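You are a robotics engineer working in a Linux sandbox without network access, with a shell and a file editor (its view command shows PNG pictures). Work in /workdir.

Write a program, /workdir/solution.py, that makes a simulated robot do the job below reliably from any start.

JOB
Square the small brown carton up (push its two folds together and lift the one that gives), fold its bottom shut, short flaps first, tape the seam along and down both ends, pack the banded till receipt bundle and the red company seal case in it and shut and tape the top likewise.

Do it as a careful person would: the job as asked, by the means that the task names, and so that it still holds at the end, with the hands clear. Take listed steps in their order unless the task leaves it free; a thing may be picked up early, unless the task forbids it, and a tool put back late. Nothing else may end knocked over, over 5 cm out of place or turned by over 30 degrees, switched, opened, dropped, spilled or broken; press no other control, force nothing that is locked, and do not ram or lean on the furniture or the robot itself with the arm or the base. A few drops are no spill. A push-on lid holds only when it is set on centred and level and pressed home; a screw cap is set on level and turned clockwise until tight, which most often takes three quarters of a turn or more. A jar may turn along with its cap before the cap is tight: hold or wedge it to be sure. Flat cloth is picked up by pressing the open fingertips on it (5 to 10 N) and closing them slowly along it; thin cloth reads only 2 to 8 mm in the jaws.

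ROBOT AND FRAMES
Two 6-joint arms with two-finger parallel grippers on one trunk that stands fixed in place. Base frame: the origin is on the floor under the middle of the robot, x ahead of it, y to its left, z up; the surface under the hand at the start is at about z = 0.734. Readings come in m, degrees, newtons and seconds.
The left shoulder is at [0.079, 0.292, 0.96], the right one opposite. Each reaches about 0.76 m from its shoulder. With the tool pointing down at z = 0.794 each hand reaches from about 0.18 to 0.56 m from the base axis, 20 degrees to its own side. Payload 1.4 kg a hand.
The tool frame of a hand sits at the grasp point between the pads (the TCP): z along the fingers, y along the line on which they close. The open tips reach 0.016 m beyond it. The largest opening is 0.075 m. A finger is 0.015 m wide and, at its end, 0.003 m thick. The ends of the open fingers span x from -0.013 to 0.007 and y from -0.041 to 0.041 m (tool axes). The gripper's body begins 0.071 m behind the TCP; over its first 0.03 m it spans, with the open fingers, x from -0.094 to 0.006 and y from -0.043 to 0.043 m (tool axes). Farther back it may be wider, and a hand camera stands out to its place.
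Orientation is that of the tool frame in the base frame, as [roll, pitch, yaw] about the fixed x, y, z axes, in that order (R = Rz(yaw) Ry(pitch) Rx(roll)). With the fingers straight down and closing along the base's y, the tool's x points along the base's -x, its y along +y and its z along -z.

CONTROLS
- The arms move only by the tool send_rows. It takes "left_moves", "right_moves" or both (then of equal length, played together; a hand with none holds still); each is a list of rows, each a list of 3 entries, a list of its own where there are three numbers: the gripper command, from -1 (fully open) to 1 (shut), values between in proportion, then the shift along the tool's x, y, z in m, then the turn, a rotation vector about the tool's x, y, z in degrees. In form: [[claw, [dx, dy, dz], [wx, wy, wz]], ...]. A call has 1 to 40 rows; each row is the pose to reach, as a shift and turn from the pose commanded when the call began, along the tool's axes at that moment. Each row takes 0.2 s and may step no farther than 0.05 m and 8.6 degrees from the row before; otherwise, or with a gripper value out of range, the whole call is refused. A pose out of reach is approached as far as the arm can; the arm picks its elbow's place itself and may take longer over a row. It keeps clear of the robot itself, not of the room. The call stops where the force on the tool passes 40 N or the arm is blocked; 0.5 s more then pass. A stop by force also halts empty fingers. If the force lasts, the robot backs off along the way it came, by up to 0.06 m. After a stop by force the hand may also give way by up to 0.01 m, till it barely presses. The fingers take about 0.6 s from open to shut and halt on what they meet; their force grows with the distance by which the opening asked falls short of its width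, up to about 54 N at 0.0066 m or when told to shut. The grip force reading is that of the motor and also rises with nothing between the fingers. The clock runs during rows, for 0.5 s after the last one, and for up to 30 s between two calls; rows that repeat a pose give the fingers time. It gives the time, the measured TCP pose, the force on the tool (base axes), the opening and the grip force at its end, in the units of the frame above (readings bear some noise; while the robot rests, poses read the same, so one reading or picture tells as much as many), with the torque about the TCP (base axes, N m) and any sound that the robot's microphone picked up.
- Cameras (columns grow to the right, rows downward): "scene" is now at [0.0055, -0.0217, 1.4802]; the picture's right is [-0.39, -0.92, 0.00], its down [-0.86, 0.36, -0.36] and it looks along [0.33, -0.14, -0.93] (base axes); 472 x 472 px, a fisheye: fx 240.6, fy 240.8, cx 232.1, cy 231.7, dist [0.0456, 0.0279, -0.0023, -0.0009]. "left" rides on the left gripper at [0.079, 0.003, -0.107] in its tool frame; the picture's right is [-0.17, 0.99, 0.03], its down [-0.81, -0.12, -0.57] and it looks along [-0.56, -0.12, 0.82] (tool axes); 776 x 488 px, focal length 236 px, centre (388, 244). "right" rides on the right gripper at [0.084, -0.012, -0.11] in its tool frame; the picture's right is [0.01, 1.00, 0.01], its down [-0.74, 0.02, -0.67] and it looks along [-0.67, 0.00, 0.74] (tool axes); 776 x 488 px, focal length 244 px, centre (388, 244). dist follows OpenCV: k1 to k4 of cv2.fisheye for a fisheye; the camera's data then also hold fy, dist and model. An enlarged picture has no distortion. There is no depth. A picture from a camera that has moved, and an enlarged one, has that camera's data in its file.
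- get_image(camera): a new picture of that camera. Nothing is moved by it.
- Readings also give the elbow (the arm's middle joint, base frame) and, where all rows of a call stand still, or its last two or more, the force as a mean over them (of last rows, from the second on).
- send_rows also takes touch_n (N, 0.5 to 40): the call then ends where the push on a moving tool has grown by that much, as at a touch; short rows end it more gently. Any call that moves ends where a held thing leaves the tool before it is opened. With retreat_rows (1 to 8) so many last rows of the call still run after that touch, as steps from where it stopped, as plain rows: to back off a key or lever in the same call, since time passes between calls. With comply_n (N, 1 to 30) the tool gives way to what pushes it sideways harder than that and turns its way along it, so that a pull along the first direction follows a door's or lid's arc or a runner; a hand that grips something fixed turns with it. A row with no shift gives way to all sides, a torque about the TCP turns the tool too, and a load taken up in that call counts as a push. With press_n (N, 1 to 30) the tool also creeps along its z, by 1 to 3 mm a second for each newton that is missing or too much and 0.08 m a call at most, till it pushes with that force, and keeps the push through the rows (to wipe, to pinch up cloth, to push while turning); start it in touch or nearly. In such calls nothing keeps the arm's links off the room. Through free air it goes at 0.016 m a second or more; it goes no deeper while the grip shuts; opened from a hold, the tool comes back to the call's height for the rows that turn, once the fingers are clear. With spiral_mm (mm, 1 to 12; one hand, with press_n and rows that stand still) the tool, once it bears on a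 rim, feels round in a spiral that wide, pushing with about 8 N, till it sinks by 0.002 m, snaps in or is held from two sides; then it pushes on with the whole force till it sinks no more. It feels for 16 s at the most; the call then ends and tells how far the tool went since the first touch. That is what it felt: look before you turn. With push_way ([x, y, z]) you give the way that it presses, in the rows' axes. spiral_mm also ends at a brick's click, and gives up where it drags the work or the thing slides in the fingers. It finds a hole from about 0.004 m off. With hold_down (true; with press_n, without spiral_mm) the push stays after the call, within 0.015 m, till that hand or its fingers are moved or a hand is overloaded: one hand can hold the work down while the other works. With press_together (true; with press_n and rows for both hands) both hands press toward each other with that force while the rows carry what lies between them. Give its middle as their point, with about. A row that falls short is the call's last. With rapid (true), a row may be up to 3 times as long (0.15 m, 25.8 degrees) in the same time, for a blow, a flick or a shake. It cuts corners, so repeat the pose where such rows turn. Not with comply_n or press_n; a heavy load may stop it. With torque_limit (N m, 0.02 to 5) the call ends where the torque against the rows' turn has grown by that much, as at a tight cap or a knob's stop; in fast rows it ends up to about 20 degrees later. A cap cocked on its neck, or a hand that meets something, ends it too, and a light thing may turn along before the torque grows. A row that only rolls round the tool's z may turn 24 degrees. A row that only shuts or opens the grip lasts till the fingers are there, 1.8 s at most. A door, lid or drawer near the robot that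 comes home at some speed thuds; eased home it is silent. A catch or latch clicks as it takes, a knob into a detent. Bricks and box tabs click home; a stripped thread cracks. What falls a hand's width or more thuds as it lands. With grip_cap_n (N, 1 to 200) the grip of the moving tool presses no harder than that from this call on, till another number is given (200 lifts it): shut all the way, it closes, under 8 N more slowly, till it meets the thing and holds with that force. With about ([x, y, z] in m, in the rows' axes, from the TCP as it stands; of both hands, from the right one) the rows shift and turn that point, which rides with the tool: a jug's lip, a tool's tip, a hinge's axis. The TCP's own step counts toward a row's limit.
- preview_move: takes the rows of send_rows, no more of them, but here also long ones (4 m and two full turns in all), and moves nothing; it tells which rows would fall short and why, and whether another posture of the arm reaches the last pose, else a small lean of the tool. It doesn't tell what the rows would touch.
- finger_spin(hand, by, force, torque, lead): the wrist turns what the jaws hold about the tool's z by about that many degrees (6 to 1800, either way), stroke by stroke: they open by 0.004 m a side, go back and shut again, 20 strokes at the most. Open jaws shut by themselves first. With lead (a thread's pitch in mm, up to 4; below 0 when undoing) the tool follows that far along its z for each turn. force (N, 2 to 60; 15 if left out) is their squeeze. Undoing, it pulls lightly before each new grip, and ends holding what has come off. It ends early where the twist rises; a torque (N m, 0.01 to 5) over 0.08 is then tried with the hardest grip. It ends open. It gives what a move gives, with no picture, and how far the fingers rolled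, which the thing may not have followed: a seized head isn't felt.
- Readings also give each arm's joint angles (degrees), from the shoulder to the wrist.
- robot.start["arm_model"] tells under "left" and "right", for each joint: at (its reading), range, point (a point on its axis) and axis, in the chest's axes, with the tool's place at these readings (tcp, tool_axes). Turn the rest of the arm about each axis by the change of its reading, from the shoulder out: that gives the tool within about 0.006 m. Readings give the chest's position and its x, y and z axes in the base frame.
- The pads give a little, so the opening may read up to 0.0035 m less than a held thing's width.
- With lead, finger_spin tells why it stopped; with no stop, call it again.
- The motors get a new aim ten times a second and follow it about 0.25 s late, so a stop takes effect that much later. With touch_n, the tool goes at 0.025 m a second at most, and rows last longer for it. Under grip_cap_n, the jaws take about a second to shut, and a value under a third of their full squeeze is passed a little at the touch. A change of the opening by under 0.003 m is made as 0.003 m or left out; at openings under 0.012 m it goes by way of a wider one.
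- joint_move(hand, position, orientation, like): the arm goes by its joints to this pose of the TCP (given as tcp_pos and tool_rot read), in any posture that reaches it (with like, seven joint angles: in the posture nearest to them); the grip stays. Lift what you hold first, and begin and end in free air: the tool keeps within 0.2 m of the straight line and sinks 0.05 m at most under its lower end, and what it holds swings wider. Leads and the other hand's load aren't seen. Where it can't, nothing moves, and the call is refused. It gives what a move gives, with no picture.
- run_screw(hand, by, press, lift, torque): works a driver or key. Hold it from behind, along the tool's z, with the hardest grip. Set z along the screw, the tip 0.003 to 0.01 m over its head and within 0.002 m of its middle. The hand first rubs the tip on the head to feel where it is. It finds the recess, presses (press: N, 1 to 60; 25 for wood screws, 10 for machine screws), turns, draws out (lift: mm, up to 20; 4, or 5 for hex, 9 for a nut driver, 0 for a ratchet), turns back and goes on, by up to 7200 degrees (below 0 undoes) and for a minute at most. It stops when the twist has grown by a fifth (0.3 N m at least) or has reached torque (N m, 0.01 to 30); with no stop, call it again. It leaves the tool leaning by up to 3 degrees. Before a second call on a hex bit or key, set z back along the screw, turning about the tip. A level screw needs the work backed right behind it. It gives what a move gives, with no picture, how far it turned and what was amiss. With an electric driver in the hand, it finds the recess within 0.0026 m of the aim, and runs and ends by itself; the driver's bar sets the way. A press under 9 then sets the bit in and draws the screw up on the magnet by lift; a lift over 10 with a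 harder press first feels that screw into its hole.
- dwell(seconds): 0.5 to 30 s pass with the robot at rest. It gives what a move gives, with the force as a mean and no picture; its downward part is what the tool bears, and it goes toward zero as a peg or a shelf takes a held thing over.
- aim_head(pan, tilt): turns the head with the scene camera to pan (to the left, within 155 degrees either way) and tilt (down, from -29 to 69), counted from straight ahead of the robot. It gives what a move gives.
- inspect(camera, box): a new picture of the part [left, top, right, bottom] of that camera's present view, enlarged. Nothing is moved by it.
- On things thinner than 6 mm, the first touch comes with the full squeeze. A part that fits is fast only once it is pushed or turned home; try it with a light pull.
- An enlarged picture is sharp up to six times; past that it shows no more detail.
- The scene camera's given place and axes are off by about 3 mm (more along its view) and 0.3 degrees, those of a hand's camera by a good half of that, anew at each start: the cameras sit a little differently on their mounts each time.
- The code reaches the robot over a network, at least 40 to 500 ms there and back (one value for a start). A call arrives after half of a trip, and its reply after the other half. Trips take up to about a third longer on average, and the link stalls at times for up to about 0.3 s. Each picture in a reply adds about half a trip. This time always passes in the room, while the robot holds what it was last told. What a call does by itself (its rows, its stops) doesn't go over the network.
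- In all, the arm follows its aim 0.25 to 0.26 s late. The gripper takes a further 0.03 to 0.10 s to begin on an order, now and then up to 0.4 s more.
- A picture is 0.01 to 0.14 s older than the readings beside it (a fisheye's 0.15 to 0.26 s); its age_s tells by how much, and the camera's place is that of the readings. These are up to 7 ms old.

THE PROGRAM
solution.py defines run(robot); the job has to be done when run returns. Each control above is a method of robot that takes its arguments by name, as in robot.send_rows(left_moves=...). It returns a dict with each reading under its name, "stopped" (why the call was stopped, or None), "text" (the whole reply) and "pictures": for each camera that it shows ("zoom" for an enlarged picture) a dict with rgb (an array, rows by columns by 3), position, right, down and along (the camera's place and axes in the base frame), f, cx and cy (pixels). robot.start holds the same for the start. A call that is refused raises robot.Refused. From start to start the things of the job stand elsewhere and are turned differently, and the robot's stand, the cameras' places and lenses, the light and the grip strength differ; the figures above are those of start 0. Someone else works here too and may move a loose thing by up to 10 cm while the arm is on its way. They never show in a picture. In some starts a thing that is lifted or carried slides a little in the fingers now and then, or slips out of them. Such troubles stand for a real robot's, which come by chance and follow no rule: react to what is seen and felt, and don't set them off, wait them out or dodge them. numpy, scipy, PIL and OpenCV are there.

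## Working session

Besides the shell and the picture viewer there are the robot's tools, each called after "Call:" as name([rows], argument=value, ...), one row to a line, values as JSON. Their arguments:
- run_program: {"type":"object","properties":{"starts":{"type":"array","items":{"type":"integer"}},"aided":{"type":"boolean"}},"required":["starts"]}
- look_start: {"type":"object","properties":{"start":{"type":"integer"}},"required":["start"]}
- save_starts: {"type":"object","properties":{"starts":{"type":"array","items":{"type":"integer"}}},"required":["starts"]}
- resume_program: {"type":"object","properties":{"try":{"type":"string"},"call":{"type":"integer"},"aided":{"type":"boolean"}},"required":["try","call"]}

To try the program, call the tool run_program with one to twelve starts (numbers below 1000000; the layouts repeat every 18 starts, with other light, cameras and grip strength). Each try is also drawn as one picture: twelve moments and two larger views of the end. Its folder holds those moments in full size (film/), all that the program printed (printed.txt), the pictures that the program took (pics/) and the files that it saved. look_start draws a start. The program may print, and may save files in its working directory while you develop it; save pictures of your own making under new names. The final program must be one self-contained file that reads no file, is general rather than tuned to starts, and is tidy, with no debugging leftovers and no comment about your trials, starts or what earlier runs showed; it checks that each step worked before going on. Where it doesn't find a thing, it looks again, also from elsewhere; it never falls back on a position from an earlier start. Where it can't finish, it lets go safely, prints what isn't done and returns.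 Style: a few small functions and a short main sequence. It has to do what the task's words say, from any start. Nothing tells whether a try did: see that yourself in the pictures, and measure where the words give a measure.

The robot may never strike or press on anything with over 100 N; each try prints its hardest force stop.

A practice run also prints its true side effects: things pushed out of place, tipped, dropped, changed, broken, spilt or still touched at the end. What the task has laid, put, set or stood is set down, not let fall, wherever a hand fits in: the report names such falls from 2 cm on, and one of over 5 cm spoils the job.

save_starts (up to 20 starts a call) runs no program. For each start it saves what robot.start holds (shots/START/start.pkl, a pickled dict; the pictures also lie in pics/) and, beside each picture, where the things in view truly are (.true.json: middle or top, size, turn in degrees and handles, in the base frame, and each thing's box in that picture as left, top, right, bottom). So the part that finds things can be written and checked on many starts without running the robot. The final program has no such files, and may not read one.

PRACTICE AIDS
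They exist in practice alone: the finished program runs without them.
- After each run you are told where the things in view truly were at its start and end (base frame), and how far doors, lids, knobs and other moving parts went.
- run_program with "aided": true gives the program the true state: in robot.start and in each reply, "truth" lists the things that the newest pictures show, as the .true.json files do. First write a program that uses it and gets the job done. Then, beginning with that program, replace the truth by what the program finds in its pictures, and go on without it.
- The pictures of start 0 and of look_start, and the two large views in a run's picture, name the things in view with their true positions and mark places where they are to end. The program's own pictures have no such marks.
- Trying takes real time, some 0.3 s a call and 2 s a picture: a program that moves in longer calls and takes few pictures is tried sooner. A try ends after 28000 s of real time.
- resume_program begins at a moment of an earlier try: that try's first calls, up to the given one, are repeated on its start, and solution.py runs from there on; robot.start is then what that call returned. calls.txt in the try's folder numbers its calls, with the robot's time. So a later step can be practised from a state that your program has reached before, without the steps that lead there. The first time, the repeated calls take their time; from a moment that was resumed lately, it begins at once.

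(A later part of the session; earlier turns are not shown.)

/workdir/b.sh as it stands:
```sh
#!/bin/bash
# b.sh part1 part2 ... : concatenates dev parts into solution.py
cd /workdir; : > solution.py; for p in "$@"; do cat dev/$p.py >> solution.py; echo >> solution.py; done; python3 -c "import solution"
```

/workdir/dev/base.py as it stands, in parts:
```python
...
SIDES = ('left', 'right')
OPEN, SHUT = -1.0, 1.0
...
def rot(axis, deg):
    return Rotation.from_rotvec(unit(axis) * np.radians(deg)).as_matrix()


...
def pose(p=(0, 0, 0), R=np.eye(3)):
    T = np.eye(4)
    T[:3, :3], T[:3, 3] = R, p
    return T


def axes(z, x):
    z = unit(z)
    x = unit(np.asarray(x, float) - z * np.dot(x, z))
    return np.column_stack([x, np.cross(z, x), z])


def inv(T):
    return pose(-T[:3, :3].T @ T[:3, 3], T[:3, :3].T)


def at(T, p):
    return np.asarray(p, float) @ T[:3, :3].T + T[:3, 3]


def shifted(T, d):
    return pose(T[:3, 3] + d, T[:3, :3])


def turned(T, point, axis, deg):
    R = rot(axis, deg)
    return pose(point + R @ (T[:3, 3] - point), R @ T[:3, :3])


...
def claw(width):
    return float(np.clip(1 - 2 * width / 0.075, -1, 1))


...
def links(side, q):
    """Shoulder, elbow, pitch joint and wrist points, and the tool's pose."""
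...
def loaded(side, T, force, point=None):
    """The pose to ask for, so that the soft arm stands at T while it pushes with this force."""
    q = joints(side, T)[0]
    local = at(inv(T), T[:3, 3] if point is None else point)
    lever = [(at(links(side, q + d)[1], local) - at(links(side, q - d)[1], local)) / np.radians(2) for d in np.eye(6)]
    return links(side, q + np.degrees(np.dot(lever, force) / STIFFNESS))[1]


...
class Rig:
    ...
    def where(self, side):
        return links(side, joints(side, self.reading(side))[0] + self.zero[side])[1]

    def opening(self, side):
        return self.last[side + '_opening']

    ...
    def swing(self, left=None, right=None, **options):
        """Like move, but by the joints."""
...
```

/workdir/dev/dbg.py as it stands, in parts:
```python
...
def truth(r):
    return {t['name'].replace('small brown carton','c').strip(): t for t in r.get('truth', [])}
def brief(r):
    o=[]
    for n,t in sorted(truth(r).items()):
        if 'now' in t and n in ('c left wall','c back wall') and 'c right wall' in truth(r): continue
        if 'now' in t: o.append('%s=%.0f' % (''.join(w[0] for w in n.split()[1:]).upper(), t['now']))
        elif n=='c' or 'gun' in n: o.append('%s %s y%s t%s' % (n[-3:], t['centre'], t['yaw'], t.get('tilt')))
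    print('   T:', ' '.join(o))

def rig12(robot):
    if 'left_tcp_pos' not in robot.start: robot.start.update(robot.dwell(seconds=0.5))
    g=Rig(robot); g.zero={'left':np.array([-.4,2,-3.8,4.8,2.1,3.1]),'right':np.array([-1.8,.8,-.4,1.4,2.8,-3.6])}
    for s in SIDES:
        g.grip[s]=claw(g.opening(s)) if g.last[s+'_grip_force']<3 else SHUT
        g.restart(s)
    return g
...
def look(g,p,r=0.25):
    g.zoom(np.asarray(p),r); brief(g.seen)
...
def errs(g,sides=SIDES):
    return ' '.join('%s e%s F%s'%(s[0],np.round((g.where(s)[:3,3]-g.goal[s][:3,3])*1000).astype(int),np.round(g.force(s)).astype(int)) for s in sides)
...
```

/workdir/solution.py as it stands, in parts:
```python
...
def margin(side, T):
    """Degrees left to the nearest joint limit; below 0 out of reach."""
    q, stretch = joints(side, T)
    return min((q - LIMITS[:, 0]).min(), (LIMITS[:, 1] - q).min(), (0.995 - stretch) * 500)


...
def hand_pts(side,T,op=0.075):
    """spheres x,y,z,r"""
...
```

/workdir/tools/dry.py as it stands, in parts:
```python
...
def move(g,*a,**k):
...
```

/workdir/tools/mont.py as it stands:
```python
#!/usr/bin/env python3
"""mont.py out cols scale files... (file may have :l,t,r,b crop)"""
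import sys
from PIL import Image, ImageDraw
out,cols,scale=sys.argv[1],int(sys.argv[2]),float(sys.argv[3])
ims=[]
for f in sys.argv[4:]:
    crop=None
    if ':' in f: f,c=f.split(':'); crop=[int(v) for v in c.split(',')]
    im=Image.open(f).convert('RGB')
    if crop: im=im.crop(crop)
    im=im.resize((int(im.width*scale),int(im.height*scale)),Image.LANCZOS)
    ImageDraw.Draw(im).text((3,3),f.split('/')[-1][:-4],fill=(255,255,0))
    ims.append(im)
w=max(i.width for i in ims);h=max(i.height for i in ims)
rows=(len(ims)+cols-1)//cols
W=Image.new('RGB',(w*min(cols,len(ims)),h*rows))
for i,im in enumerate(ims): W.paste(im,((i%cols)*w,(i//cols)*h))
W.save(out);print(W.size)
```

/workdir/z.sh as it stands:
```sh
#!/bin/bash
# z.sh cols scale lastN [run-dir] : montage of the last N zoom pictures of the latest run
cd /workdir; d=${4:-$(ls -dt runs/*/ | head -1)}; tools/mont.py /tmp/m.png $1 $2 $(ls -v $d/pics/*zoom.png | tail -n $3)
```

View /tmp/m.png

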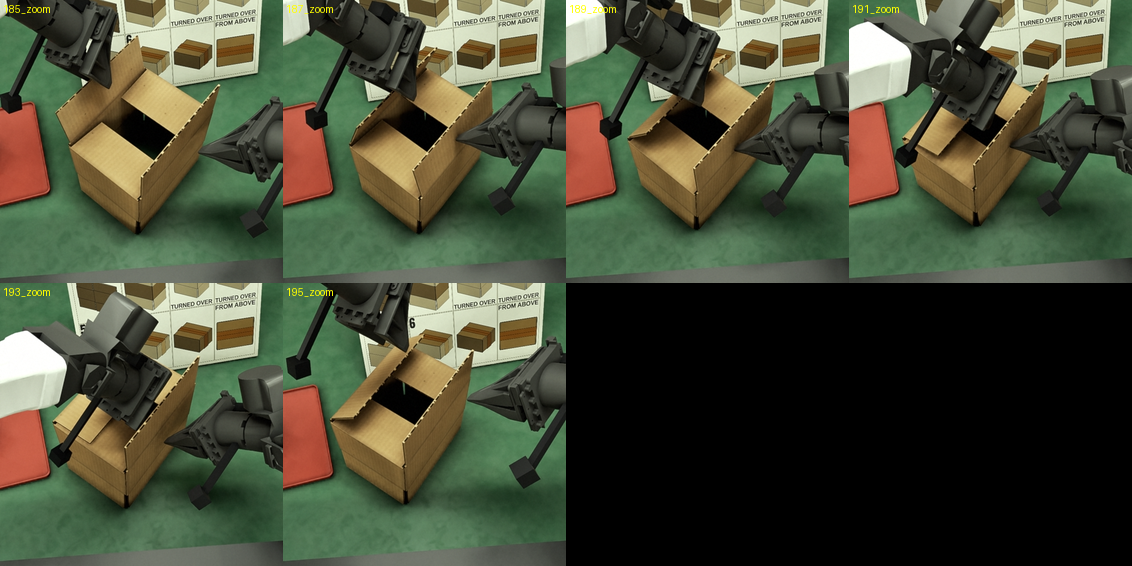

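View /workdir/runs/030_start12/film.png

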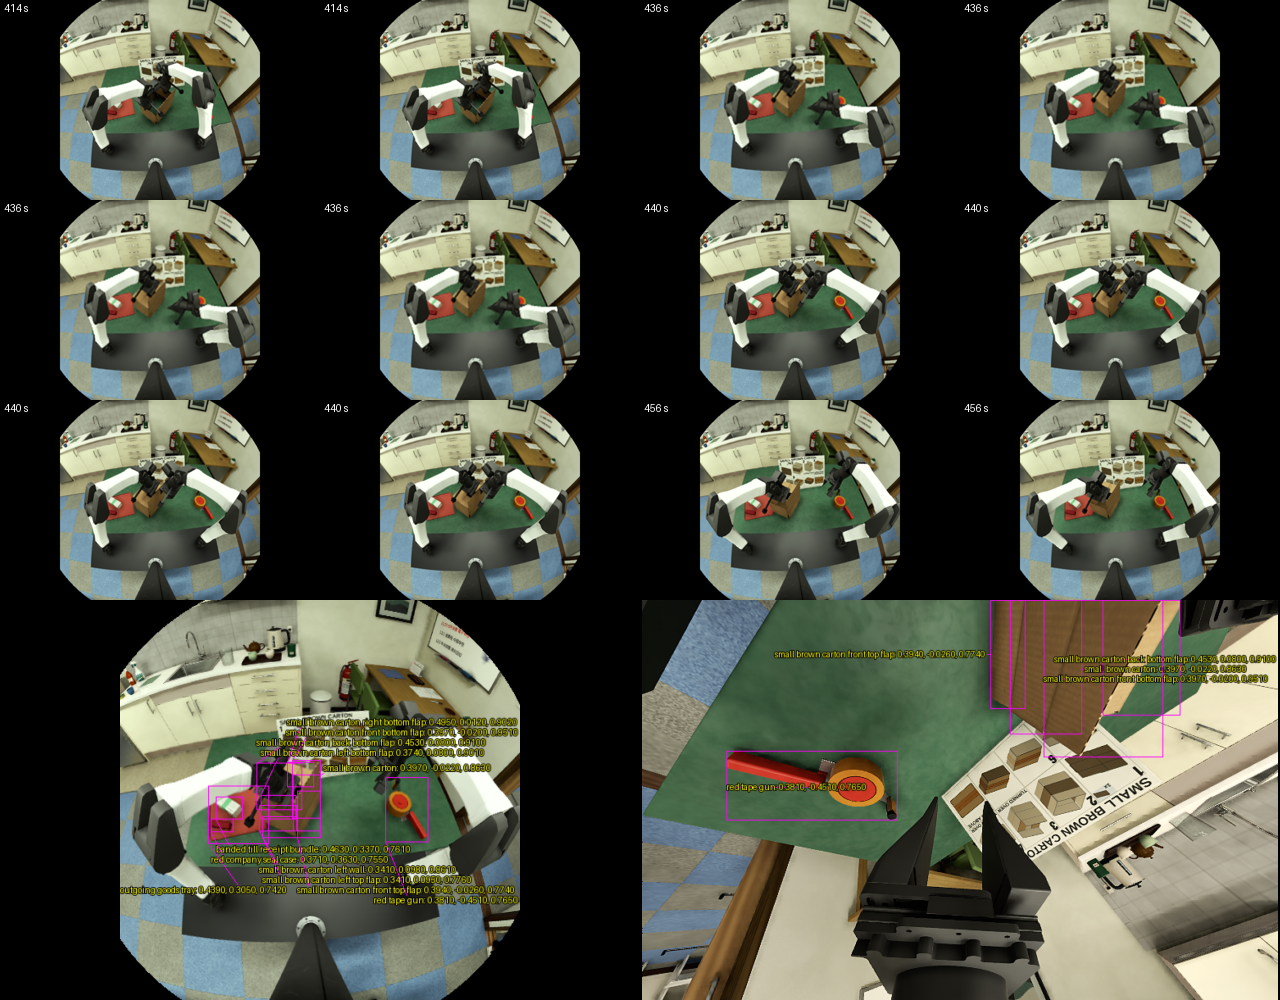

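```bash
cd /workdir && cat >> dev/dbg.py <<'EOF'
def true_box(g,default=None):
    """frame at body centre, x along the seam"""
    if not hasattr(g,'seen'): return default
    c=truth(g.seen)['c']; R=rot(Z,c['yaw'])
    return pose(np.array(c['centre'])+R[:,1]*.075,R)
EOF
cat > dev/e12.py <<'EOF'
z0=0.736
def on_flap(hinge,n,w,a,b,op=0,r=.053,beta=25):
    k=np.cross(Z,n); A,B=rot(k,a),rot(k,b)
    R=B@rot(np.cross(Z,w),-beta)@axes(-Z,-w)
    return pose(hinge+A@Z*r-R[:,2]*.016+B@n*op/2,R)
PARK={s:links(s,np.array([sg*50,0,100,75,0,0.]))[1] for s,sg in zip(SIDES,(1,-1))}
def run(robot):
    g=rig12(robot); c=np.array([.385,-.043,.863])
    g.move(*[shifted(g.goal[s],Z*.05) for s in SIDES]); g.swing(right=PARK['right'],speed=.25,spin=40)
    for sg in (-1,1):
        look(g,c); B=true_box(g,pose(c,rot(Z,-42))); u,v=B[:3,0],B[:3,1]
        H=lambda *a,**k: on_flap(at(B,[-.03,sg*.075,.052]),-sg*v,u,*a,**k)
        g.move(left=[shifted(H(0,0),Z*.05)],grips=dict(left=claw(.04)))
        g.move(left=H(0,0),speed=.08)
        g.move(grips=dict(left=SHUT),rest=2); print(errs(g,['left']),g.opening('left'))
        g.move(left=[H(a,a) for a in np.linspace(0,46,6)],spin=20); print(errs(g,['left'])); look(g,c)
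        g.move(left=[H(46,b,.028) for b in np.linspace(46,0,5)],grips=dict(left=claw(.032))); print(errs(g,['left'])); look(g,c)
        g.move(left=[H(a,-8,.028) for a in np.linspace(55,100,6)],speed=.05); print(errs(g,['left'])); look(g,c)
        g.move(left=[H(70,-8,.028),H(40,-8,.028),shifted(H(30,0,.028),Z*.06)])
    look(g,c); B=true_box(g,pose(c,rot(Z,-42))); u,v=B[:3,0],B[:3,1]
    P=on_flap(at(B,[-.06,0,.054]),v,u,0,0,r=0,beta=30)
    g.move(left=shifted(P,Z*.08),grips=dict(left=OPEN))
    g.move(left=loaded('left',P,-Z*10),speed=.05); print(errs(g,['left'])); look(g,c)
EOF
./b.sh base dbg e12 && python3 tools/dry.py
```

```text
L313 m [1, 5] hh 249 body 217 low 237; L313 m [1, 5] hh 277 body 105 low 245; L317 m [3, 13] hh 251 body 105 low 245; L318 m [21, 13] hh 251 body 105 low 229; L319 m [31, 13] hh 251 body 105 low 229;  0.02
L320 m [31, 13] hh 251 body 105 low 212; 
L321 m [36, 13] hh 303 body 105 low 191; 
L322 m [36, 13] hh 298 body 105 low 166; 
L323 m [19, 13] hh 289 body 105 low 194; L317 m [20, 13] hh 319 body 105 low 245; L318 m [24, 13] hh 401 body 105 low 229; L319 m [33, 13] hh 401 body 105 low 229;  0.02
L320 m [33, 13] hh 241 body 105 low 212; 
L321 m [37, 13] hh 232 body 105 low 191; 
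L322 m [38, 13] hh 355 body 105 low 166; 
L323 m [20, 13] hh 355 body 105 low 194; L326 m [29, 13] hh 307 body 105 low 245; L327 m [38, 13] hh 308 body 98 low 142; 
```

Call:
resume_program(try="028_start12", call=142, aided=true)

```text
start 12: the program ran to its end; ended at 464 s after 32 calls; force stops 0; side effects: returns left bottom is still touched; picture: runs/031_start12/film.png
truly, at the start (base frame, m): small brown carton middle [0.396, 0.0, 0.738], turned -90.0 degrees; banded till receipt bundle middle [0.459, 0.316, 0.761], turned 58.0 degrees; small brown carton inside top [0.352, 0.0, 0.815], turned -90.0 degrees; red company seal case middle [0.366, 0.337, 0.755], turned 81.0 degrees; red tape gun middle [0.381, -0.451, 0.765], turned 17.0 degrees; small brown carton right wall middle [0.397, -0.18, 0.741], turned to 2.0 degrees (shut 90.0, open 0.0); small brown carton right bottom flap middle [0.312, -0.18, 0.741], turned to -0.0 degrees (shut 90.0, open 0.0); small brown carton right top flap middle [0.482, -0.18, 0.741], turned to -0.0 degrees (shut 90.0, open 0.0); small brown carton back wall middle [0.397, -0.15, 0.747], turned to 178.0 degrees (shut 90.0, open 0.0); small brown carton back bottom flap middle [0.308, -0.15, 0.747], turned to 0.0 degrees (shut 90.0, open 0.0); small brown carton back top flap middle [0.486, -0.149, 0.747], turned to 0.0 degrees (shut 90.0, open 0.0); outgoing goods tray middle [0.437, 0.282, 0.742], turned 104.0 degrees
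truly, at the end (base frame, m): small brown carton middle [0.337, -0.021, 0.87], turned -45.0 degrees; banded till receipt bundle middle [0.462, 0.329, 0.761], turned 56.0 degrees; red company seal case middle [0.37, 0.353, 0.755], turned 80.0 degrees; small brown carton left bottom flap middle [0.337, 0.087, 0.886], turned to 131.7 degrees (shut 90.0, open 0.0); small brown carton left wall middle [0.319, 0.107, 0.862], turned to 87.5 degrees (shut 90.0, open 0.0); small brown carton back wall middle [0.451, 0.082, 0.87], turned to 92.5 degrees (shut 90.0, open 0.0); small brown carton back bottom flap middle [0.451, 0.093, 0.958], turned to -11.5 degrees (shut 90.0, open 0.0); small brown carton front bottom flap middle [0.34, -0.008, 0.957], turned to 16.0 degrees (shut 90.0, open 0.0); small brown carton left top flap middle [0.324, 0.101, 0.777], turned to 2.1 degrees (shut 90.0, open 0.0); small brown carton right bottom flap middle [0.44, -0.014, 0.923], turned to 89.5 degrees (shut 90.0, open 0.0); small brown carton back top flap middle [0.455, 0.077, 0.782], turned to 0.2 degrees (shut 90.0, open 0.0); small brown carton front top flap middle [0.342, -0.025, 0.782], turned to 1.4 degrees (shut 90.0, open 0.0); small brown carton right wall middle [0.468, -0.045, 0.879], turned to 87.5 degrees (shut 90.0, open 0.0); small brown carton right top flap middle [0.472, -0.05, 0.794], turned to 0.4 degrees (shut 90.0, open 0.0); outgoing goods tray middle [0.439, 0.296, 0.742], turned 101.0 degrees; red tape gun middle [0.381, -0.451, 0.765], turned 17.0 degrees
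truly, parts that move: small brown carton right wall turns from 90 (shut) to 0 (open) degrees: 2 at the start, 2 to 87.6 on the way, 87.5 at the end; small brown carton right bottom flap turns from 90 (shut) to 0 (open) degrees: -0 at the start, -0 to 98.9 on the way, 89.5 at the end; small brown carton right top flap turns from 90 (shut) to 0 (open) degrees: -0 at the start, -0 to 0.4 on the way, 0.4 at the end; small brown carton back wall turns from 90 (shut) to 0 (open) degrees: 178 at the start, 92.4 to 178 on the way, 92.5 at the end; small brown carton back bottom flap turns from 90 (shut) to 0 (open) degrees: 0 at the start, -11.7 to 0 on the way, -11.5 at the end; small brown carton back top flap turns from 90 (shut) to 0 (open) degrees: 0 at the start, 0 to 1.7 on the way, 0.2 at the end; small brown carton left bottom flap turns from 90 (shut) to 0 (open) degrees: 98.9 at the start, 91 to 131.7 on the way, 131.7 at the end; small brown carton front bottom flap turns from 90 (shut) to 0 (open) degrees: 0.1 at the start, 0.1 to 42.7 on the way, 16 at the end
   T: c [0.332, -0.098, 0.863] y-42.0 t90 BBF=-12 BTF=1 FBF=0 FTF=1 LBF=99 LTF=-1 RBF=99 RTF=0 RW=87 gun [0.381, -0.451, 0.765] y17.0 t0
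l e[-2 -1 -3] F[ 4 -4  0] 0.0024
l e[2 0 3] F[ 1 -1  6]
   T: c [0.34, -0.091, 0.871] y-41.0 t93 BBF=-12 BTF=1 FBF=43 FTF=1 LBF=95 LTF=-1 RBF=96 RTF=0 RW=87 gun [0.381, -0.451, 0.765] y17.0 t0
l e[ 0 -1  1] F[-6  8 -4]
   T: c [0.354, -0.068, 0.863] y-45.0 t90 BBF=-12 BTF=2 FBF=18 FTF=1 LBF=91 LTF=-1 RBF=90 RTF=0 RW=88 gun [0.381, -0.451, 0.765] y17.0 t0
l e[-5 -4 15] F[-2 -1 14]
   T: c [0.359, -0.061, 0.863] y-46.0 t90 BBF=-12 BTF=2 FBF=18 FTF=-0 LBF=91 LTF=-1 RBF=90 RTF=0 RW=88 gun [0.381, -0.451, 0.765] y17.0 t0
   !! stopped in row 3 (left hand): the held thing left the tool; the commanded pose is now the measured one
   T: c [0.357, -0.064, 0.863] y-45.0 t90 BBF=-12 BTF=1 FBF=16 FTF=-0 LBF=91 LTF=-1 RBF=90 RTF=0 RW=87 gun [0.381, -0.451, 0.765] y17.0 t0
l e[-1  0 -2] F[10 -6  3] 0.0
l e[ 5  7 22] F[-1  3  9]
   T: c [0.377, -0.023, 0.862] y-55.0 t87 BBF=-12 BTF=1 FBF=25 FTF=3 LBF=91 LTF=-1 RBF=90 RTF=0 RW=87 gun [0.381, -0.451, 0.765] y17.0 t0
l e[2 1 1] F[-7  5 -4]
   T: c [0.377, -0.029, 0.863] y-49.0 t90 BBF=-12 BTF=1 FBF=18 FTF=1 LBF=91 LTF=-1 RBF=90 RTF=0 RW=87 gun [0.381, -0.451, 0.765] y17.0 t0
l e[1 4 2] F[0 1 4]
   T: c [0.372, -0.033, 0.863] y-46.0 t90 BBF=-12 BTF=1 FBF=18 FTF=1 LBF=100 LTF=-1 RBF=90 RTF=0 RW=87 gun [0.381, -0.451, 0.765] y17.0 t0
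   T: c [0.372, -0.033, 0.863] y-46.0 t90 BBF=-12 BTF=1 FBF=18 FTF=1 LBF=91 LTF=-1 RBF=90 RTF=0 RW=87 gun [0.381, -0.451, 0.765] y17.0 t0
l e[ 6 -5  3] F[ 0 -2  4]
   T: c [0.336, -0.02, 0.871] y-45.0 t90 BBF=-12 BTF=0 FBF=16 FTF=1 LBF=132 LTF=2 RBF=90 RTF=0 RW=88 gun [0.381, -0.451, 0.765] y17.0 t0
```

```bash
cd /workdir && ./z.sh 5 0.6 10
```

```text
(1415, 566)
```

View /tmp/m.png

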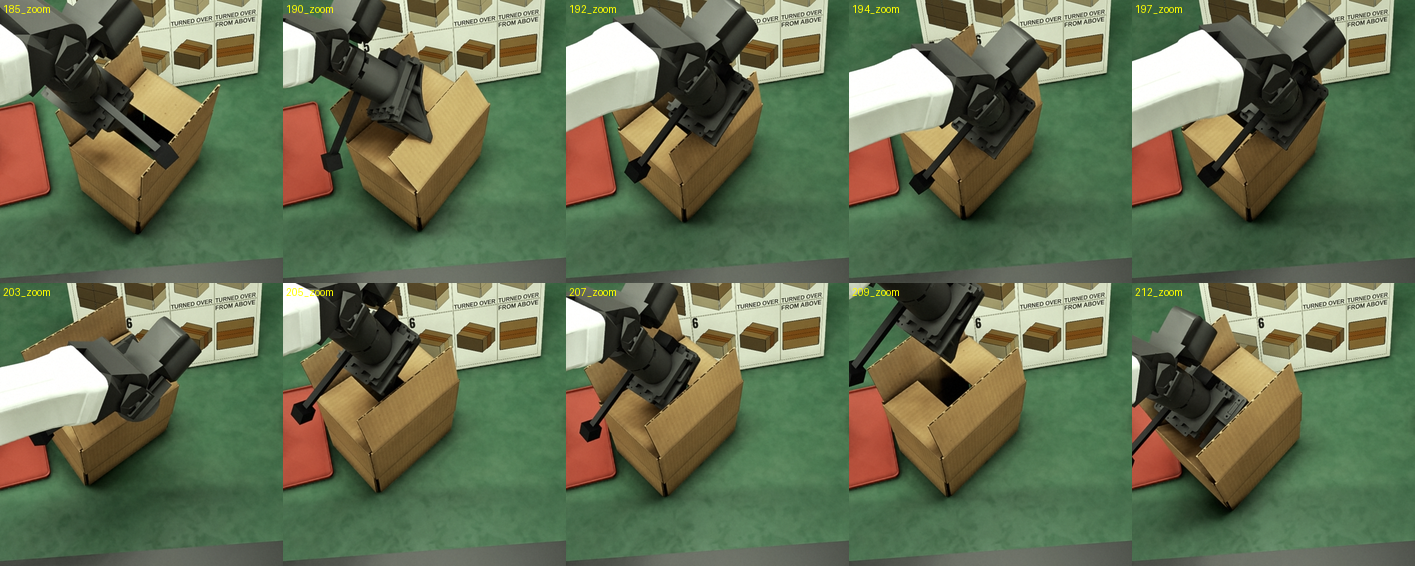

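```bash
cd /workdir && python3 - <<'EOF'
import re
s=open('dev/dbg.py').read()
s=s.replace("elif n=='c' or 'gun' in n:","elif n=='c' or ('gun' in n and GUNINFO):").replace("def brief(r):","GUNINFO=False\ndef brief(r):")
s=s.replace("if 'now' in t: o.append","if 'now' in t and 'top' in n and abs(t['now'])<3: continue\n        if 'now' in t: o.append")
open('dev/dbg.py','w').write(s)
EOF
cat > dev/e12.py <<'EOF'
z0=0.736
def on_flap(hinge,n,w,a,b,op=0,r=.053,beta=25):
    k=np.cross(Z,n); A,B=rot(k,a),rot(k,b)
    R=B@rot(np.cross(Z,w),-beta)@axes(-Z,-w)
    return pose(hinge+A@Z*r-R[:,2]*.016+B@n*op/2,R)
PARK={s:links(s,np.array([sg*50,0,100,75,0,0.]))[1] for s,sg in zip(SIDES,(1,-1))}
def run(robot):
    g=rig12(robot); c=np.array([.385,-.043,.863])
    g.move(*[shifted(g.goal[s],Z*.05) for s in SIDES]); g.swing(right=PARK['right'],speed=.25,spin=40)
    for sg,a0 in ((1,-12),(-1,0)):
        look(g,c); B=true_box(g,pose(c,rot(Z,-42))); u,v=B[:3,0],B[:3,1]
        H=lambda *a,**k: on_flap(at(B,[-.01,sg*.075,.050]),-sg*v,u,*a,**k)
        g.move(left=[shifted(H(a0,a0),Z*.05)],grips=dict(left=claw(.05)))
        g.move(left=H(a0,a0),speed=.08)
        g.move(grips=dict(left=SHUT),rest=2); print(errs(g,['left']),g.opening('left'))
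        for a in ([0,5,10,15,20,25,30,38,46,30,15,0,10,20,30,46,20] if sg>0 else [20,46,20]):
            g.move(left=H(a,a),spin=20); T=truth(g.last).get('c back bottom flap',{})
            print(a,T.get('now'),'%.2f'%(np.array(g.last['left_torque'])@u),end=' | ')
        print()
        g.move(grips=dict(left=claw(.03))); g.move(left=[H(20,20,r=.11),H(0,0,r=.12)])
    look(g,c); B=true_box(g,pose(c,rot(Z,-42))); u,v=B[:3,0],B[:3,1]
    def L(a,F=0,up=0):
        b=np.radians(a); r=np.interp(a,[30,90],[.06,.05]); o=[]
        for s,sg in zip(SIDES,(1,-1)):
            T=shifted(on_flap(at(B,[0,sg*.077,.053]),-sg*v,u,a,-np.interp(a,[20,90],[45,35]),r=r,beta=30 if sg>0 else 0),Z*up)
            o.append(loaded(s,T,F*(-sg*v*np.cos(b)-Z*np.sin(b)),at(T,[0,0,.016])))
        return o
    def both(seq,**k):
        g.move([h[0] for h in seq],[h[1] for h in seq],**k); print(errs(g)); look(g,c)
    g.swing(*L(-10,up=.05),grips=dict(left=SHUT,right=SHUT))
    both([L(-10)]); both([L(15),L(30,3),L(45,4)],speed=.05); both([L(60,4),L(75,4),L(90,6)],speed=.05)
    both([L(60),L(30),L(10,up=.05)]);g.swing(right=PARK['right'],speed=.25,spin=40)
    B=true_box(g,pose(c,rot(Z,-42))); u,v=B[:3,0],B[:3,1]
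    P=on_flap(at(B,[-.06,0,.054]),v,u,0,0,r=0,beta=30)
    g.move(left=shifted(P,Z*.08),grips=dict(left=OPEN))
    g.move(left=loaded('left',P,-Z*10),speed=.05); print(errs(g,['left'])); look(g,c)
EOF
./b.sh base dbg e12 && python3 tools/dry.py | tr ';' '\n' | awk '!s[$1]++' | tr '\n' ';'
```

```text
L315 m [1, 5] hh 249 body 217 low 237; L319 m [3, 13] hh 427 body 105 low 245; L320 m [19, 13] hh 427 body 105 low 220; L321 m [29, 13] hh 431 body 105 low 225;  0.02;L323 m [30, 13] hh 402 body 105 low 226; 0 None 0.00 | L323 m [32, 13] hh 387 body 105 low 227; 5 None 0.00 | L323 m [32, 13] hh 370 body 105 low 226; 10 None 0.00 | L323 m [33, 13] hh 350 body 105 low 225; 15 None 0.00 | L323 m [34, 13] hh 330 body 105 low 223; 20 None 0.00 | L323 m [34, 13] hh 312 body 105 low 221; 25 None 0.00 | L323 m [35, 13] hh 293 body 105 low 219; 30 None 0.00 | L323 m [36, 13] hh 265 body 105 low 215; 38 None 0.00 | L323 m [36, 13] hh 241 body 105 low 210; 46 None 0.00 | L323 m [35, 13] hh 253 body 105 low 212;L326 m [34, 13] hh 330 body 105 low 218; L336 m [9, 13] hh 169 body 110 low 242; L337 m [26, 40] hh 169 body 159 low 235; ;L338 m [24, 46] hh 53 body 134 low 149; L341 m [27, 13] hh 307 body 110 low 245; L342 m [38, 13] hh 308 body 98 low 142;
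```

Call:
resume_program(try="028_start12", call=142, aided=true)

```text
start 12: the program ran to its end; ended at 495 s after 51 calls; force stops 0; side effects: returns back bottom is still touched; returns front bottom is still touched; picture: runs/032_start12/film.png
truly, at the start (base frame, m): small brown carton middle [0.396, 0.0, 0.738], turned -90.0 degrees; banded till receipt bundle middle [0.459, 0.316, 0.761], turned 58.0 degrees; small brown carton inside top [0.352, 0.0, 0.815], turned -90.0 degrees; red company seal case middle [0.366, 0.337, 0.755], turned 81.0 degrees; red tape gun middle [0.381, -0.451, 0.765], turned 17.0 degrees; small brown carton right wall middle [0.397, -0.18, 0.741], turned to 2.0 degrees (shut 90.0, open 0.0); small brown carton right bottom flap middle [0.312, -0.18, 0.741], turned to -0.0 degrees (shut 90.0, open 0.0); small brown carton right top flap middle [0.482, -0.18, 0.741], turned to -0.0 degrees (shut 90.0, open 0.0); small brown carton back wall middle [0.397, -0.15, 0.747], turned to 178.0 degrees (shut 90.0, open 0.0); small brown carton back bottom flap middle [0.308, -0.15, 0.747], turned to 0.0 degrees (shut 90.0, open 0.0); small brown carton back top flap middle [0.486, -0.149, 0.747], turned to 0.0 degrees (shut 90.0, open 0.0); outgoing goods tray middle [0.437, 0.282, 0.742], turned 104.0 degrees
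truly, at the end (base frame, m): small brown carton middle [0.332, -0.093, 0.863], turned -43.0 degrees; banded till receipt bundle middle [0.462, 0.329, 0.761], turned 56.0 degrees; red company seal case middle [0.37, 0.353, 0.755], turned 80.0 degrees; small brown carton left bottom flap middle [0.335, 0.006, 0.909], turned to 91.1 degrees (shut 90.0, open 0.0); small brown carton left wall middle [0.308, 0.033, 0.863], turned to 87.4 degrees (shut 90.0, open 0.0); small brown carton front bottom flap middle [0.358, -0.065, 0.914], turned to 89.6 degrees (shut 90.0, open 0.0); small brown carton back bottom flap middle [0.415, -0.013, 0.913], turned to 90.3 degrees (shut 90.0, open 0.0); small brown carton back wall middle [0.441, 0.015, 0.863], turned to 92.6 degrees (shut 90.0, open 0.0); small brown carton right bottom flap middle [0.438, -0.085, 0.909], turned to 90.0 degrees (shut 90.0, open 0.0); small brown carton left top flap middle [0.308, 0.034, 0.778], turned to -1.4 degrees (shut 90.0, open 0.0); small brown carton front top flap middle [0.332, -0.093, 0.774], turned to 0.1 degrees (shut 90.0, open 0.0); small brown carton right wall middle [0.465, -0.112, 0.863], turned to 87.4 degrees (shut 90.0, open 0.0); small brown carton right top flap middle [0.464, -0.112, 0.778], turned to 0.4 degrees (shut 90.0, open 0.0); red tape gun middle [0.381, -0.451, 0.765], turned 17.0 degrees; outgoing goods tray middle [0.439, 0.296, 0.742], turned 101.0 degrees; carton leaflet middle [0.698, -0.124, 0.869], turned -82.0 degrees
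truly, parts that move: small brown carton right wall turns from 90 (shut) to 0 (open) degrees: 2 at the start, 2 to 87.9 on the way, 87.4 at the end; small brown carton right bottom flap turns from 90 (shut) to 0 (open) degrees: -0 at the start, -0 to 98.9 on the way, 90 at the end; small brown carton right top flap turns from 90 (shut) to 0 (open) degrees: -0 at the start, -0 to 0.4 on the way, 0.4 at the end; small brown carton back wall turns from 90 (shut) to 0 (open) degrees: 178 at the start, 92.1 to 178 on the way, 92.6 at the end; small brown carton back bottom flap turns from 90 (shut) to 0 (open) degrees: 0 at the start, -12.2 to 90.3 on the way, 90.3 at the end; small brown carton back top flap turns from 90 (shut) to 0 (open) degrees: 0 at the start, 0 to 1.5 on the way, 1 at the end; small brown carton left bottom flap turns from 90 (shut) to 0 (open) degrees: 98.9 at the start, 91.1 to 98.9 on the way, 91.1 at the end; small brown carton front bottom flap turns from 90 (shut) to 0 (open) degrees: 0.1 at the start, 0.1 to 90.3 on the way, 89.6 at the end
   T: c [0.332, -0.098, 0.863] y-42.0 t90 BBF=-12 FBF=0 LBF=99 RBF=99 RW=87
l e[ 0  0 -3] F[ 8 -5  2] 0.0024
0 -2.2 -0.27 | 5 2.3 -0.25 | 10 7.5 -0.24 | 15 11.6 -0.26 | 20 16.6 -0.35 | 25 22.0 -0.37 | 30 27.3 -0.36 | 38 35.1 -0.39 | 46 43.9 -0.34 | 30 29.6 0.00 | 15 15.1 0.10 | 0 10.0 0.15 | 10 10.3 0.01 | 20 17.9 -0.12 | 30 28.4 -0.20 | 46 44.3 -0.25 | 20 20.1 0.08 | 
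   T: c [0.329, -0.099, 0.863] y-43.0 t90 BBF=20 FBF=0 LBF=91 RBF=90 RW=87
l e[-2 -2 -4] F[  6 -10   3] 0.0024
20 20.1 0.42 | 46 20.1 0.44 | 20 20.1 -0.12 | 
   T: c [0.332, -0.092, 0.863] y-43.0 t90 BBF=20 FBF=19 LBF=91 RBF=90 RW=87
l e[ 0  1 -4] F[11 -2  2] r e[-1 -1 -5] F[1 0 3]
   T: c [0.332, -0.092, 0.863] y-43.0 t90 BBF=20 FBF=19 LBF=91 RBF=90 RW=87
l e[15  6 12] F[12  2  5] r e[-4 -1  2] F[-8 -8  1]
   T: c [0.33, -0.094, 0.863] y-43.0 t90 BBF=43 FBF=47 LBF=91 RBF=90 RW=87
l e[  5 -16  30] F[ 1  1 10] r e[17 19 29] F[ 0 -1  9]
   T: c [0.33, -0.094, 0.863] y-43.0 t90 BBF=90 FBF=90 LBF=91 RBF=90 RW=87
l e[2 1 0] F[-12   2  -5] r e[0 1 5] F[-1  2 -5]
   T: c [0.332, -0.093, 0.863] y-43.0 t90 BBF=46 FBF=46 LBF=91 RBF=90 RW=87
l e[ 16 -21  42] F[-2  2 22]
   T: c [0.332, -0.093, 0.863] y-43.0 t90 BBF=90 FBF=90 LBF=91 RBF=90 RW=87
```

```bash
cd /workdir && ./z.sh 4 0.6 8
```

```text
(1132, 566)
```

View /tmp/m.png

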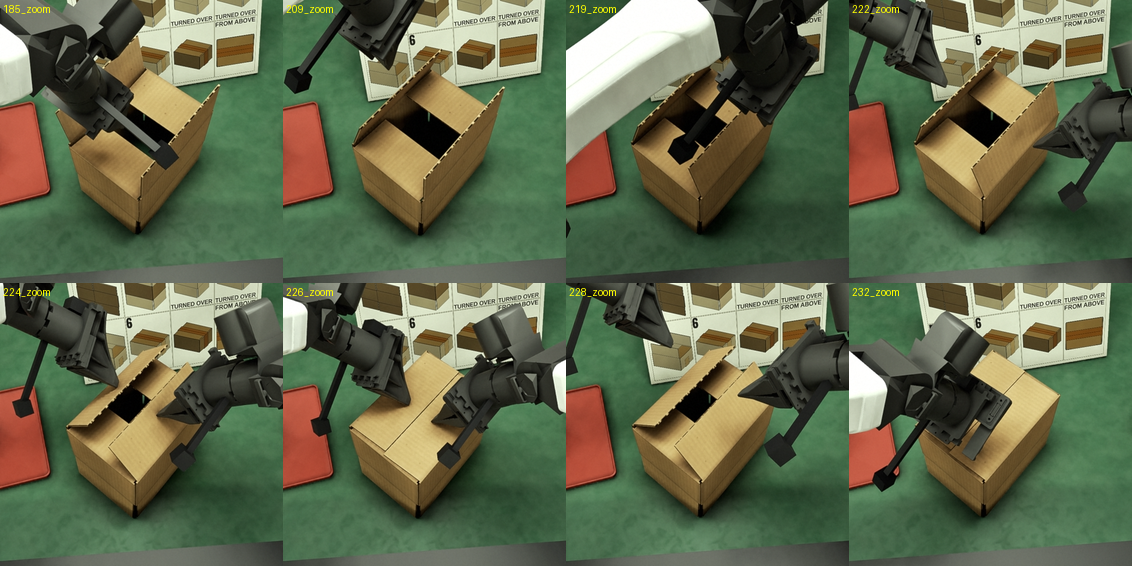

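```bash
cd /workdir
tail -5 runs/032_start12/calls.txt; ls runs/00[2-4]_start11/pics | head -60; ls /tmp/*.png | head -50
```

```text
189 485.1 s inspect
190 489.1 s send_rows
191 491.5 s send_rows
192 494.7 s send_rows
193 494.8 s inspect
runs/002_start11/pics:
000_left.json
000_left.png
000_right.json
000_right.png
000_scene.json
000_scene.png
001_zoom.json
001_zoom.png
002_zoom.json
002_zoom.png
003_zoom.json
003_zoom.png
004_zoom.json
004_zoom.png
005_zoom.json
005_zoom.png

runs/003_start11/pics:
000_left.json
000_left.png
000_right.json
000_right.png
000_scene.json
000_scene.png
002_scene.json
002_scene.png
003_zoom.json
003_zoom.png

runs/004_start11/pics:
000_left.json
000_left.png
000_right.json
000_right.png
000_scene.json
000_scene.png
002_scene.json
002_scene.png
003_zoom.json
003_zoom.png
007_right.json
007_right.png
008_zoom.json
008_zoom.png
014_right.json
014_right.png
015_zoom.json
015_zoom.png
020_right.json
020_right.png
021_zoom.json
021_zoom.png
026_right.json
026_right.png
027_zoom.json
027_zoom.png
032_right.json
032_right.png
033_zoom.json
/tmp/m.png
```

```bash
cd /workdir && ./z.sh 3 1 6 runs/004_start11
```

```text
(2328, 976)
```

View /tmp/m.png

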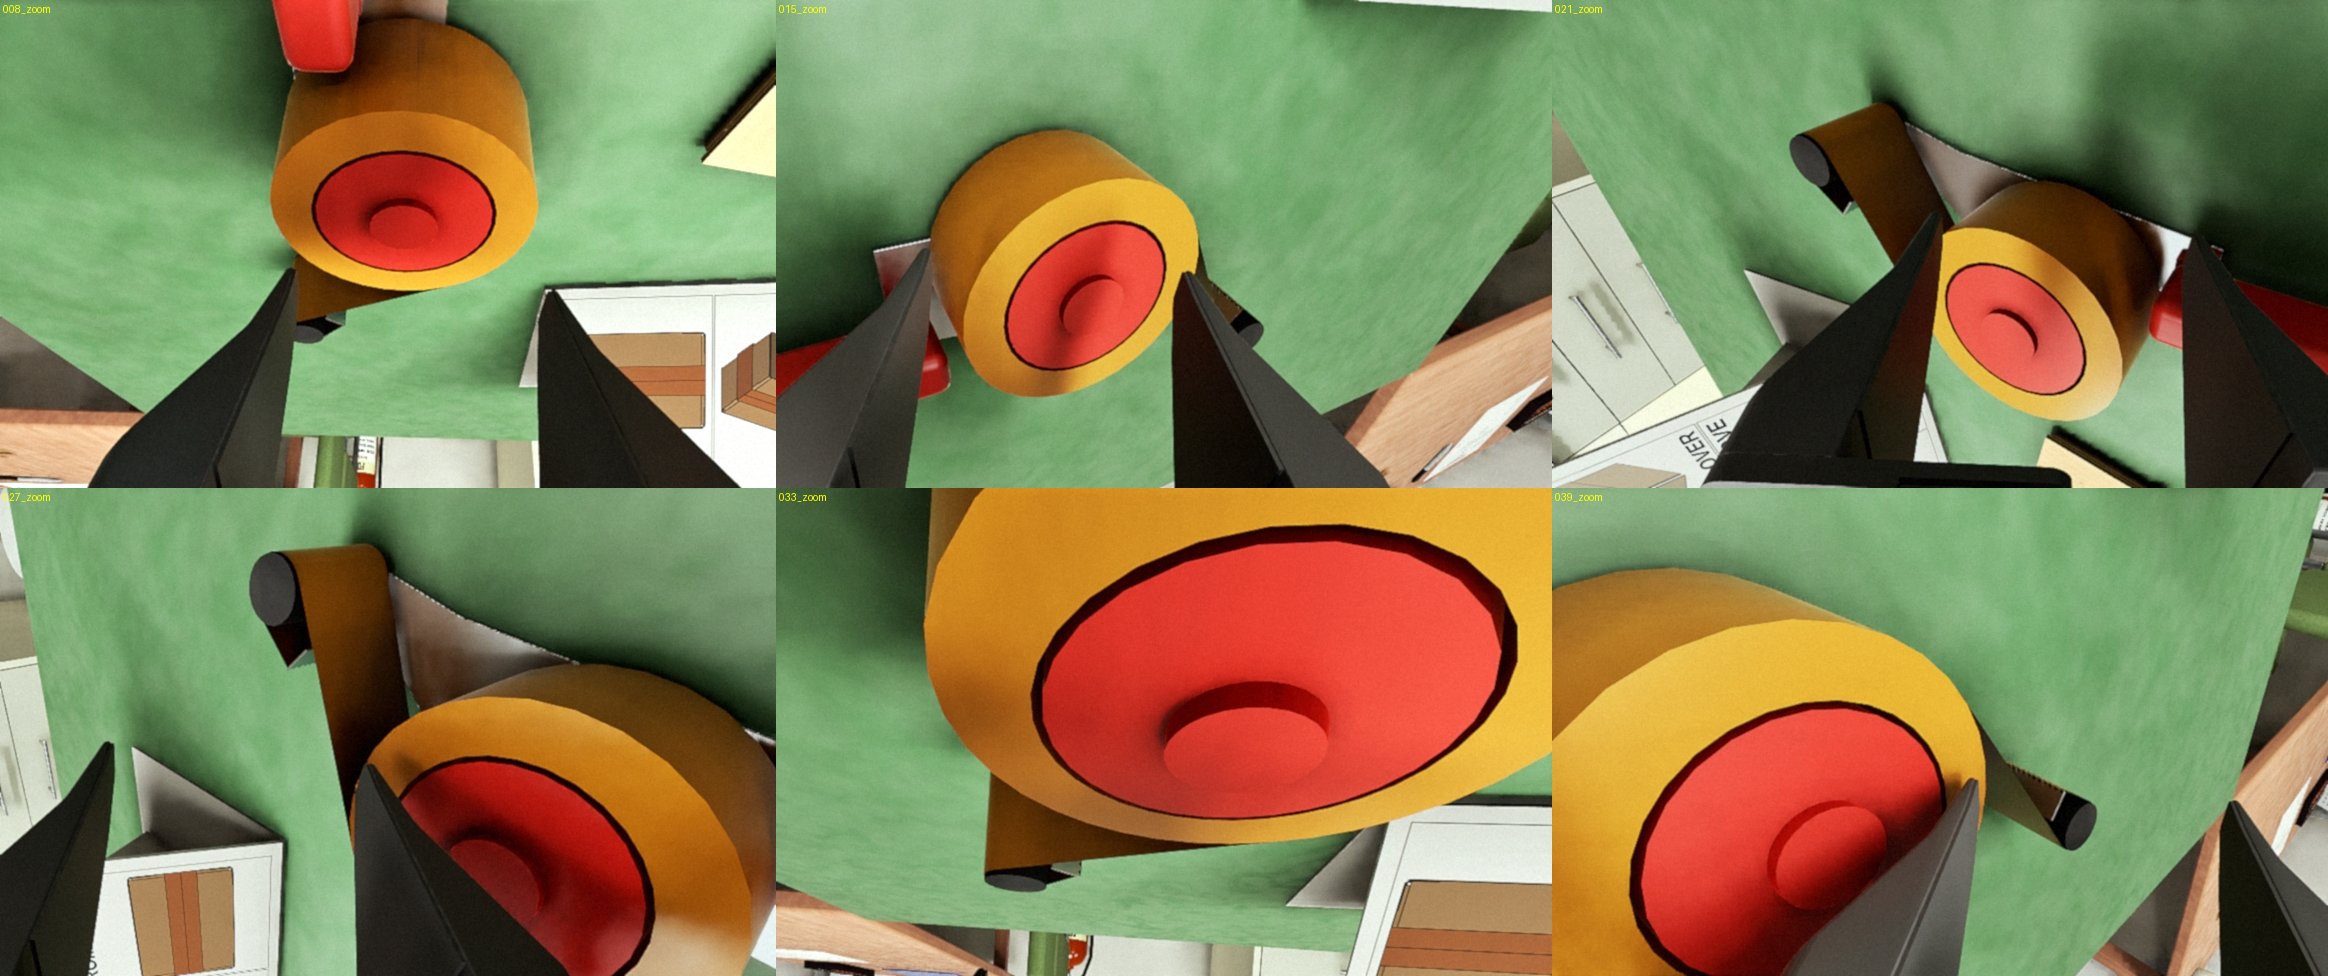

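```bash
cd /workdir && cat > tools/gunsearch.py <<'EOF'
import sys; sys.path.insert(0,'/workdir')
from solution import *
import itertools
from multiprocessing import Pool
ROLLER=np.array([.1415,-.051,.029])
def hold(beta,flip,x=-.065):
    b=np.radians(beta); z=-Z*np.cos(b)+X*np.sin(b)
    return pose(np.array([x,-.018,.029])-ROLLER,axes(z,flip*X))
def gun(p,t,th):
    a=np.radians(th); return pose(p,axes(np.cross(Z,t),-t*np.cos(a)-Z*np.sin(a)))
def body(side,T):
    P=hand_pts(side,T,.022)[:-4]
    return min((np.hypot(np.maximum(P[:,0]-.14,0),np.maximum(np.abs(P[:,2]-.88)-.02,0))-P[:,3]).min(),(np.hypot(P[:,0],P[:,1])-.06-P[:,3]).min())
def score(a):
    beta,flip,yaw,cx,cy=a; u=rot(Z,yaw)@X; H=hold(beta,flip,-.065 if flip<0 else -.045); m=99
    for top in (.916,.845):
        for s,d,ths in ((.117,-.045,[85]),(-.117,-.045,[62]),(.117,0,[45,65,85]),(.1,.012,[30,50,70,90]),(0,.012,[30,50,70,90]),(-.11,.012,[30,50,70])):
            Ts=[gun(np.array([cx,cy,top+d])+u*s,-u,th)@H for th in ths]
            m=min(m,max(min(margin('right',T),body('right',T)*500) for T in Ts))
            if m<-5: return m
    return m
if __name__=='__main__':
    for cx in (.37,.42,.47):
      for flip in (-1,1):
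        A=list(itertools.product(range(-30,76,15),[flip],range(-180,180,10),[cx],np.arange(-.25,.11,.05).round(2)))
        with Pool(8) as p: S=p.map(score,A,50)
        o=np.argsort(S)[::-1]; seen=set(); out=[]
        for i in o:
            if (A[i][4]) not in seen and S[i]>-5: seen.add(A[i][4]); out.append('y%.2f b%d yaw%d m%.0f'%(A[i][4],A[i][0],A[i][2],S[i]))
        print(cx,'flip',flip,' | '.join(out))
EOF
nproc; time python3 tools/gunsearch.py
```

```text
2
0.37 flip -1 y-0.05 b15 yaw10 m9 | y-0.15 b30 yaw0 m6 | y-0.25 b45 yaw-20 m5 | y-0.20 b45 yaw-10 m5 | y-0.10 b30 yaw0 m4 | y-0.00 b30 yaw10 m-4
0.37 flip 1 y-0.25 b30 yaw-80 m34 | y-0.20 b45 yaw-40 m32 | y-0.15 b30 yaw-70 m31 | y-0.10 b30 yaw-70 m31 | y-0.05 b30 yaw-70 m27 | y0.10 b15 yaw0 m22 | y-0.00 b30 yaw-60 m21 | y0.05 b15 yaw0 m20
0.42 flip -1 y-0.25 b15 yaw-20 m11 | y-0.20 b15 yaw-10 m8 | y-0.10 b15 yaw0 m5 | y-0.15 b30 yaw-10 m2
0.42 flip 1 y-0.25 b30 yaw-70 m43 | y-0.20 b30 yaw-70 m41 | y-0.15 b30 yaw-60 m40 | y-0.10 b30 yaw-60 m40 | y-0.05 b30 yaw-60 m40 | y0.10 b15 yaw-10 m36 | y-0.00 b30 yaw-50 m36 | y0.05 b15 yaw-20 m33
0.47 flip -1 y-0.25 b15 yaw-20 m10 | y-0.15 b15 yaw-10 m-2 | y-0.20 b30 yaw-20 m-3
0.47 flip 1 y-0.10 b30 yaw-50 m55 | y-0.05 b30 yaw-50 m53 | y-0.15 b30 yaw-60 m51 | y-0.25 b30 yaw-70 m49 | y-0.00 b15 yaw-50 m47 | y-0.20 b30 yaw-70 m47 | y0.10 b15 yaw-30 m44 | y0.05 b15 yaw-30 m44
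real	0m13.070s
user	0m24.117s
sys	0m0.520s
```

```bash
cd /workdir && cat > dev/e13.py <<'EOF'
z0=0.736; GUNINFO=True
ROLLER=np.array([.1415,-.051,.029])
def hold(beta,flip,x=-.05):
    b=np.radians(beta); z=-Z*np.cos(b)+X*np.sin(b)
    return pose(np.array([x,-.018,.028]),axes(z,flip*X))
def gun(p,t,th):
    a=np.radians(th); return pose(p,axes(np.cross(Z,t),-t*np.cos(a)-Z*np.sin(a)))@pose(-ROLLER)
def run(robot):
    g=rig12(robot); c=np.array([.385,-.043,.863]); G=pose([.381,-.451,z0],rot(Z,17)); R=['right']
    B=pose([.383,-.038,.863],rot(Z,-43)); u,v=B[:3,0],B[:3,1]
    g.move(left=loaded('left',g.goal['left'],-Z*4),grips=dict(left=OPEN))
    H=hold(0,-1,-.07)
    g.swing(right=shifted(G@H,Z*.08),grips=dict(right=claw(.06)),speed=.25,spin=40)
    g.move(right=G@H,speed=.08); g.move(grips=dict(right=SHUT),rest=2); print(errs(g,R),g.opening('right')); look(g,G[:3,3])
    g.move(right=[shifted(turned(G@H,G[:3,3],Z,a),Z*.003) for a in np.linspace(0,55,8)]); print(errs(g,R))
    G=turned(G,G[:3,3],Z,55)
    g.move(grips=dict(right=claw(.06))); g.move(right=shifted(G@H,Z*.08)); look(g,G[:3,3])
    if hasattr(g,'seen'):
        t=truth(g.seen)['red tape gun']; G=pose([*t['centre'][:2],z0],rot(Z,t['yaw']))
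    H=hold(25,1)
    g.swing(right=shifted(G@H,Z*.08),spin=40)
    g.move(right=G@H,speed=.08); g.move(grips=dict(right=SHUT),rest=2); print(errs(g,R),g.opening('right')); look(g,G[:3,3])
    g.move(right=shifted(G@H,Z*.12),speed=.08); print(errs(g,R),g.last['right_torque']); look(g,G[:3,3]+Z*.1)
    U=lambda s,d,th: gun(at(B,[s,0,.053+d]),-u,th)@H
    g.swing(right=U(.2,0,90)); print(errs(g,R),g.last['right_torque']); look(g,at(B,[.1,0,.1]))
    g.move(right=U(.15,-.04,90)); print(errs(g),g.last['right_torque']); look(g,at(B,[.1,0,.1]))
    print((g.where('right')@inv(H)@pose([0,0,.029]))[:3,3])
    if hasattr(g,'seen'): print(truth(g.seen)['red tape gun'])
EOF
./b.sh base dbg e13 && python3 tools/dry.py
```

```text
L317 m [14, 17] hh 248 body 208 low 237; L319 m [14, 19] hh 283 body 102 low 91; L320 m [14, 43] hh 479 body 82 low 12; L320 m [14, 56] hh 480 body 82 low 12;  0.02
L321 m [14, 17] hh 478 body 82 low 15; 
L323 m [14, 17] hh 478 body 191 low 15; L323 m [14, 17] hh 477 body 191 low 40; L327 m [14, 22] hh 478 body 109 low 75; L328 m [14, 25] hh 515 body 160 low 10; L328 m [14, 35] hh 520 body 166 low 10;  0.02
L329 m [14, 15] hh 512 body 160 low 25;  [0, 0, 0]
L331 m [14, 16] hh 338 body 177 low 134;  [0, 0, 0]
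L332 m [14, 49] hh 288 body 208 low 238;  [0, 0, 0]
[ 0.5277 -0.1738  1.0251]
```

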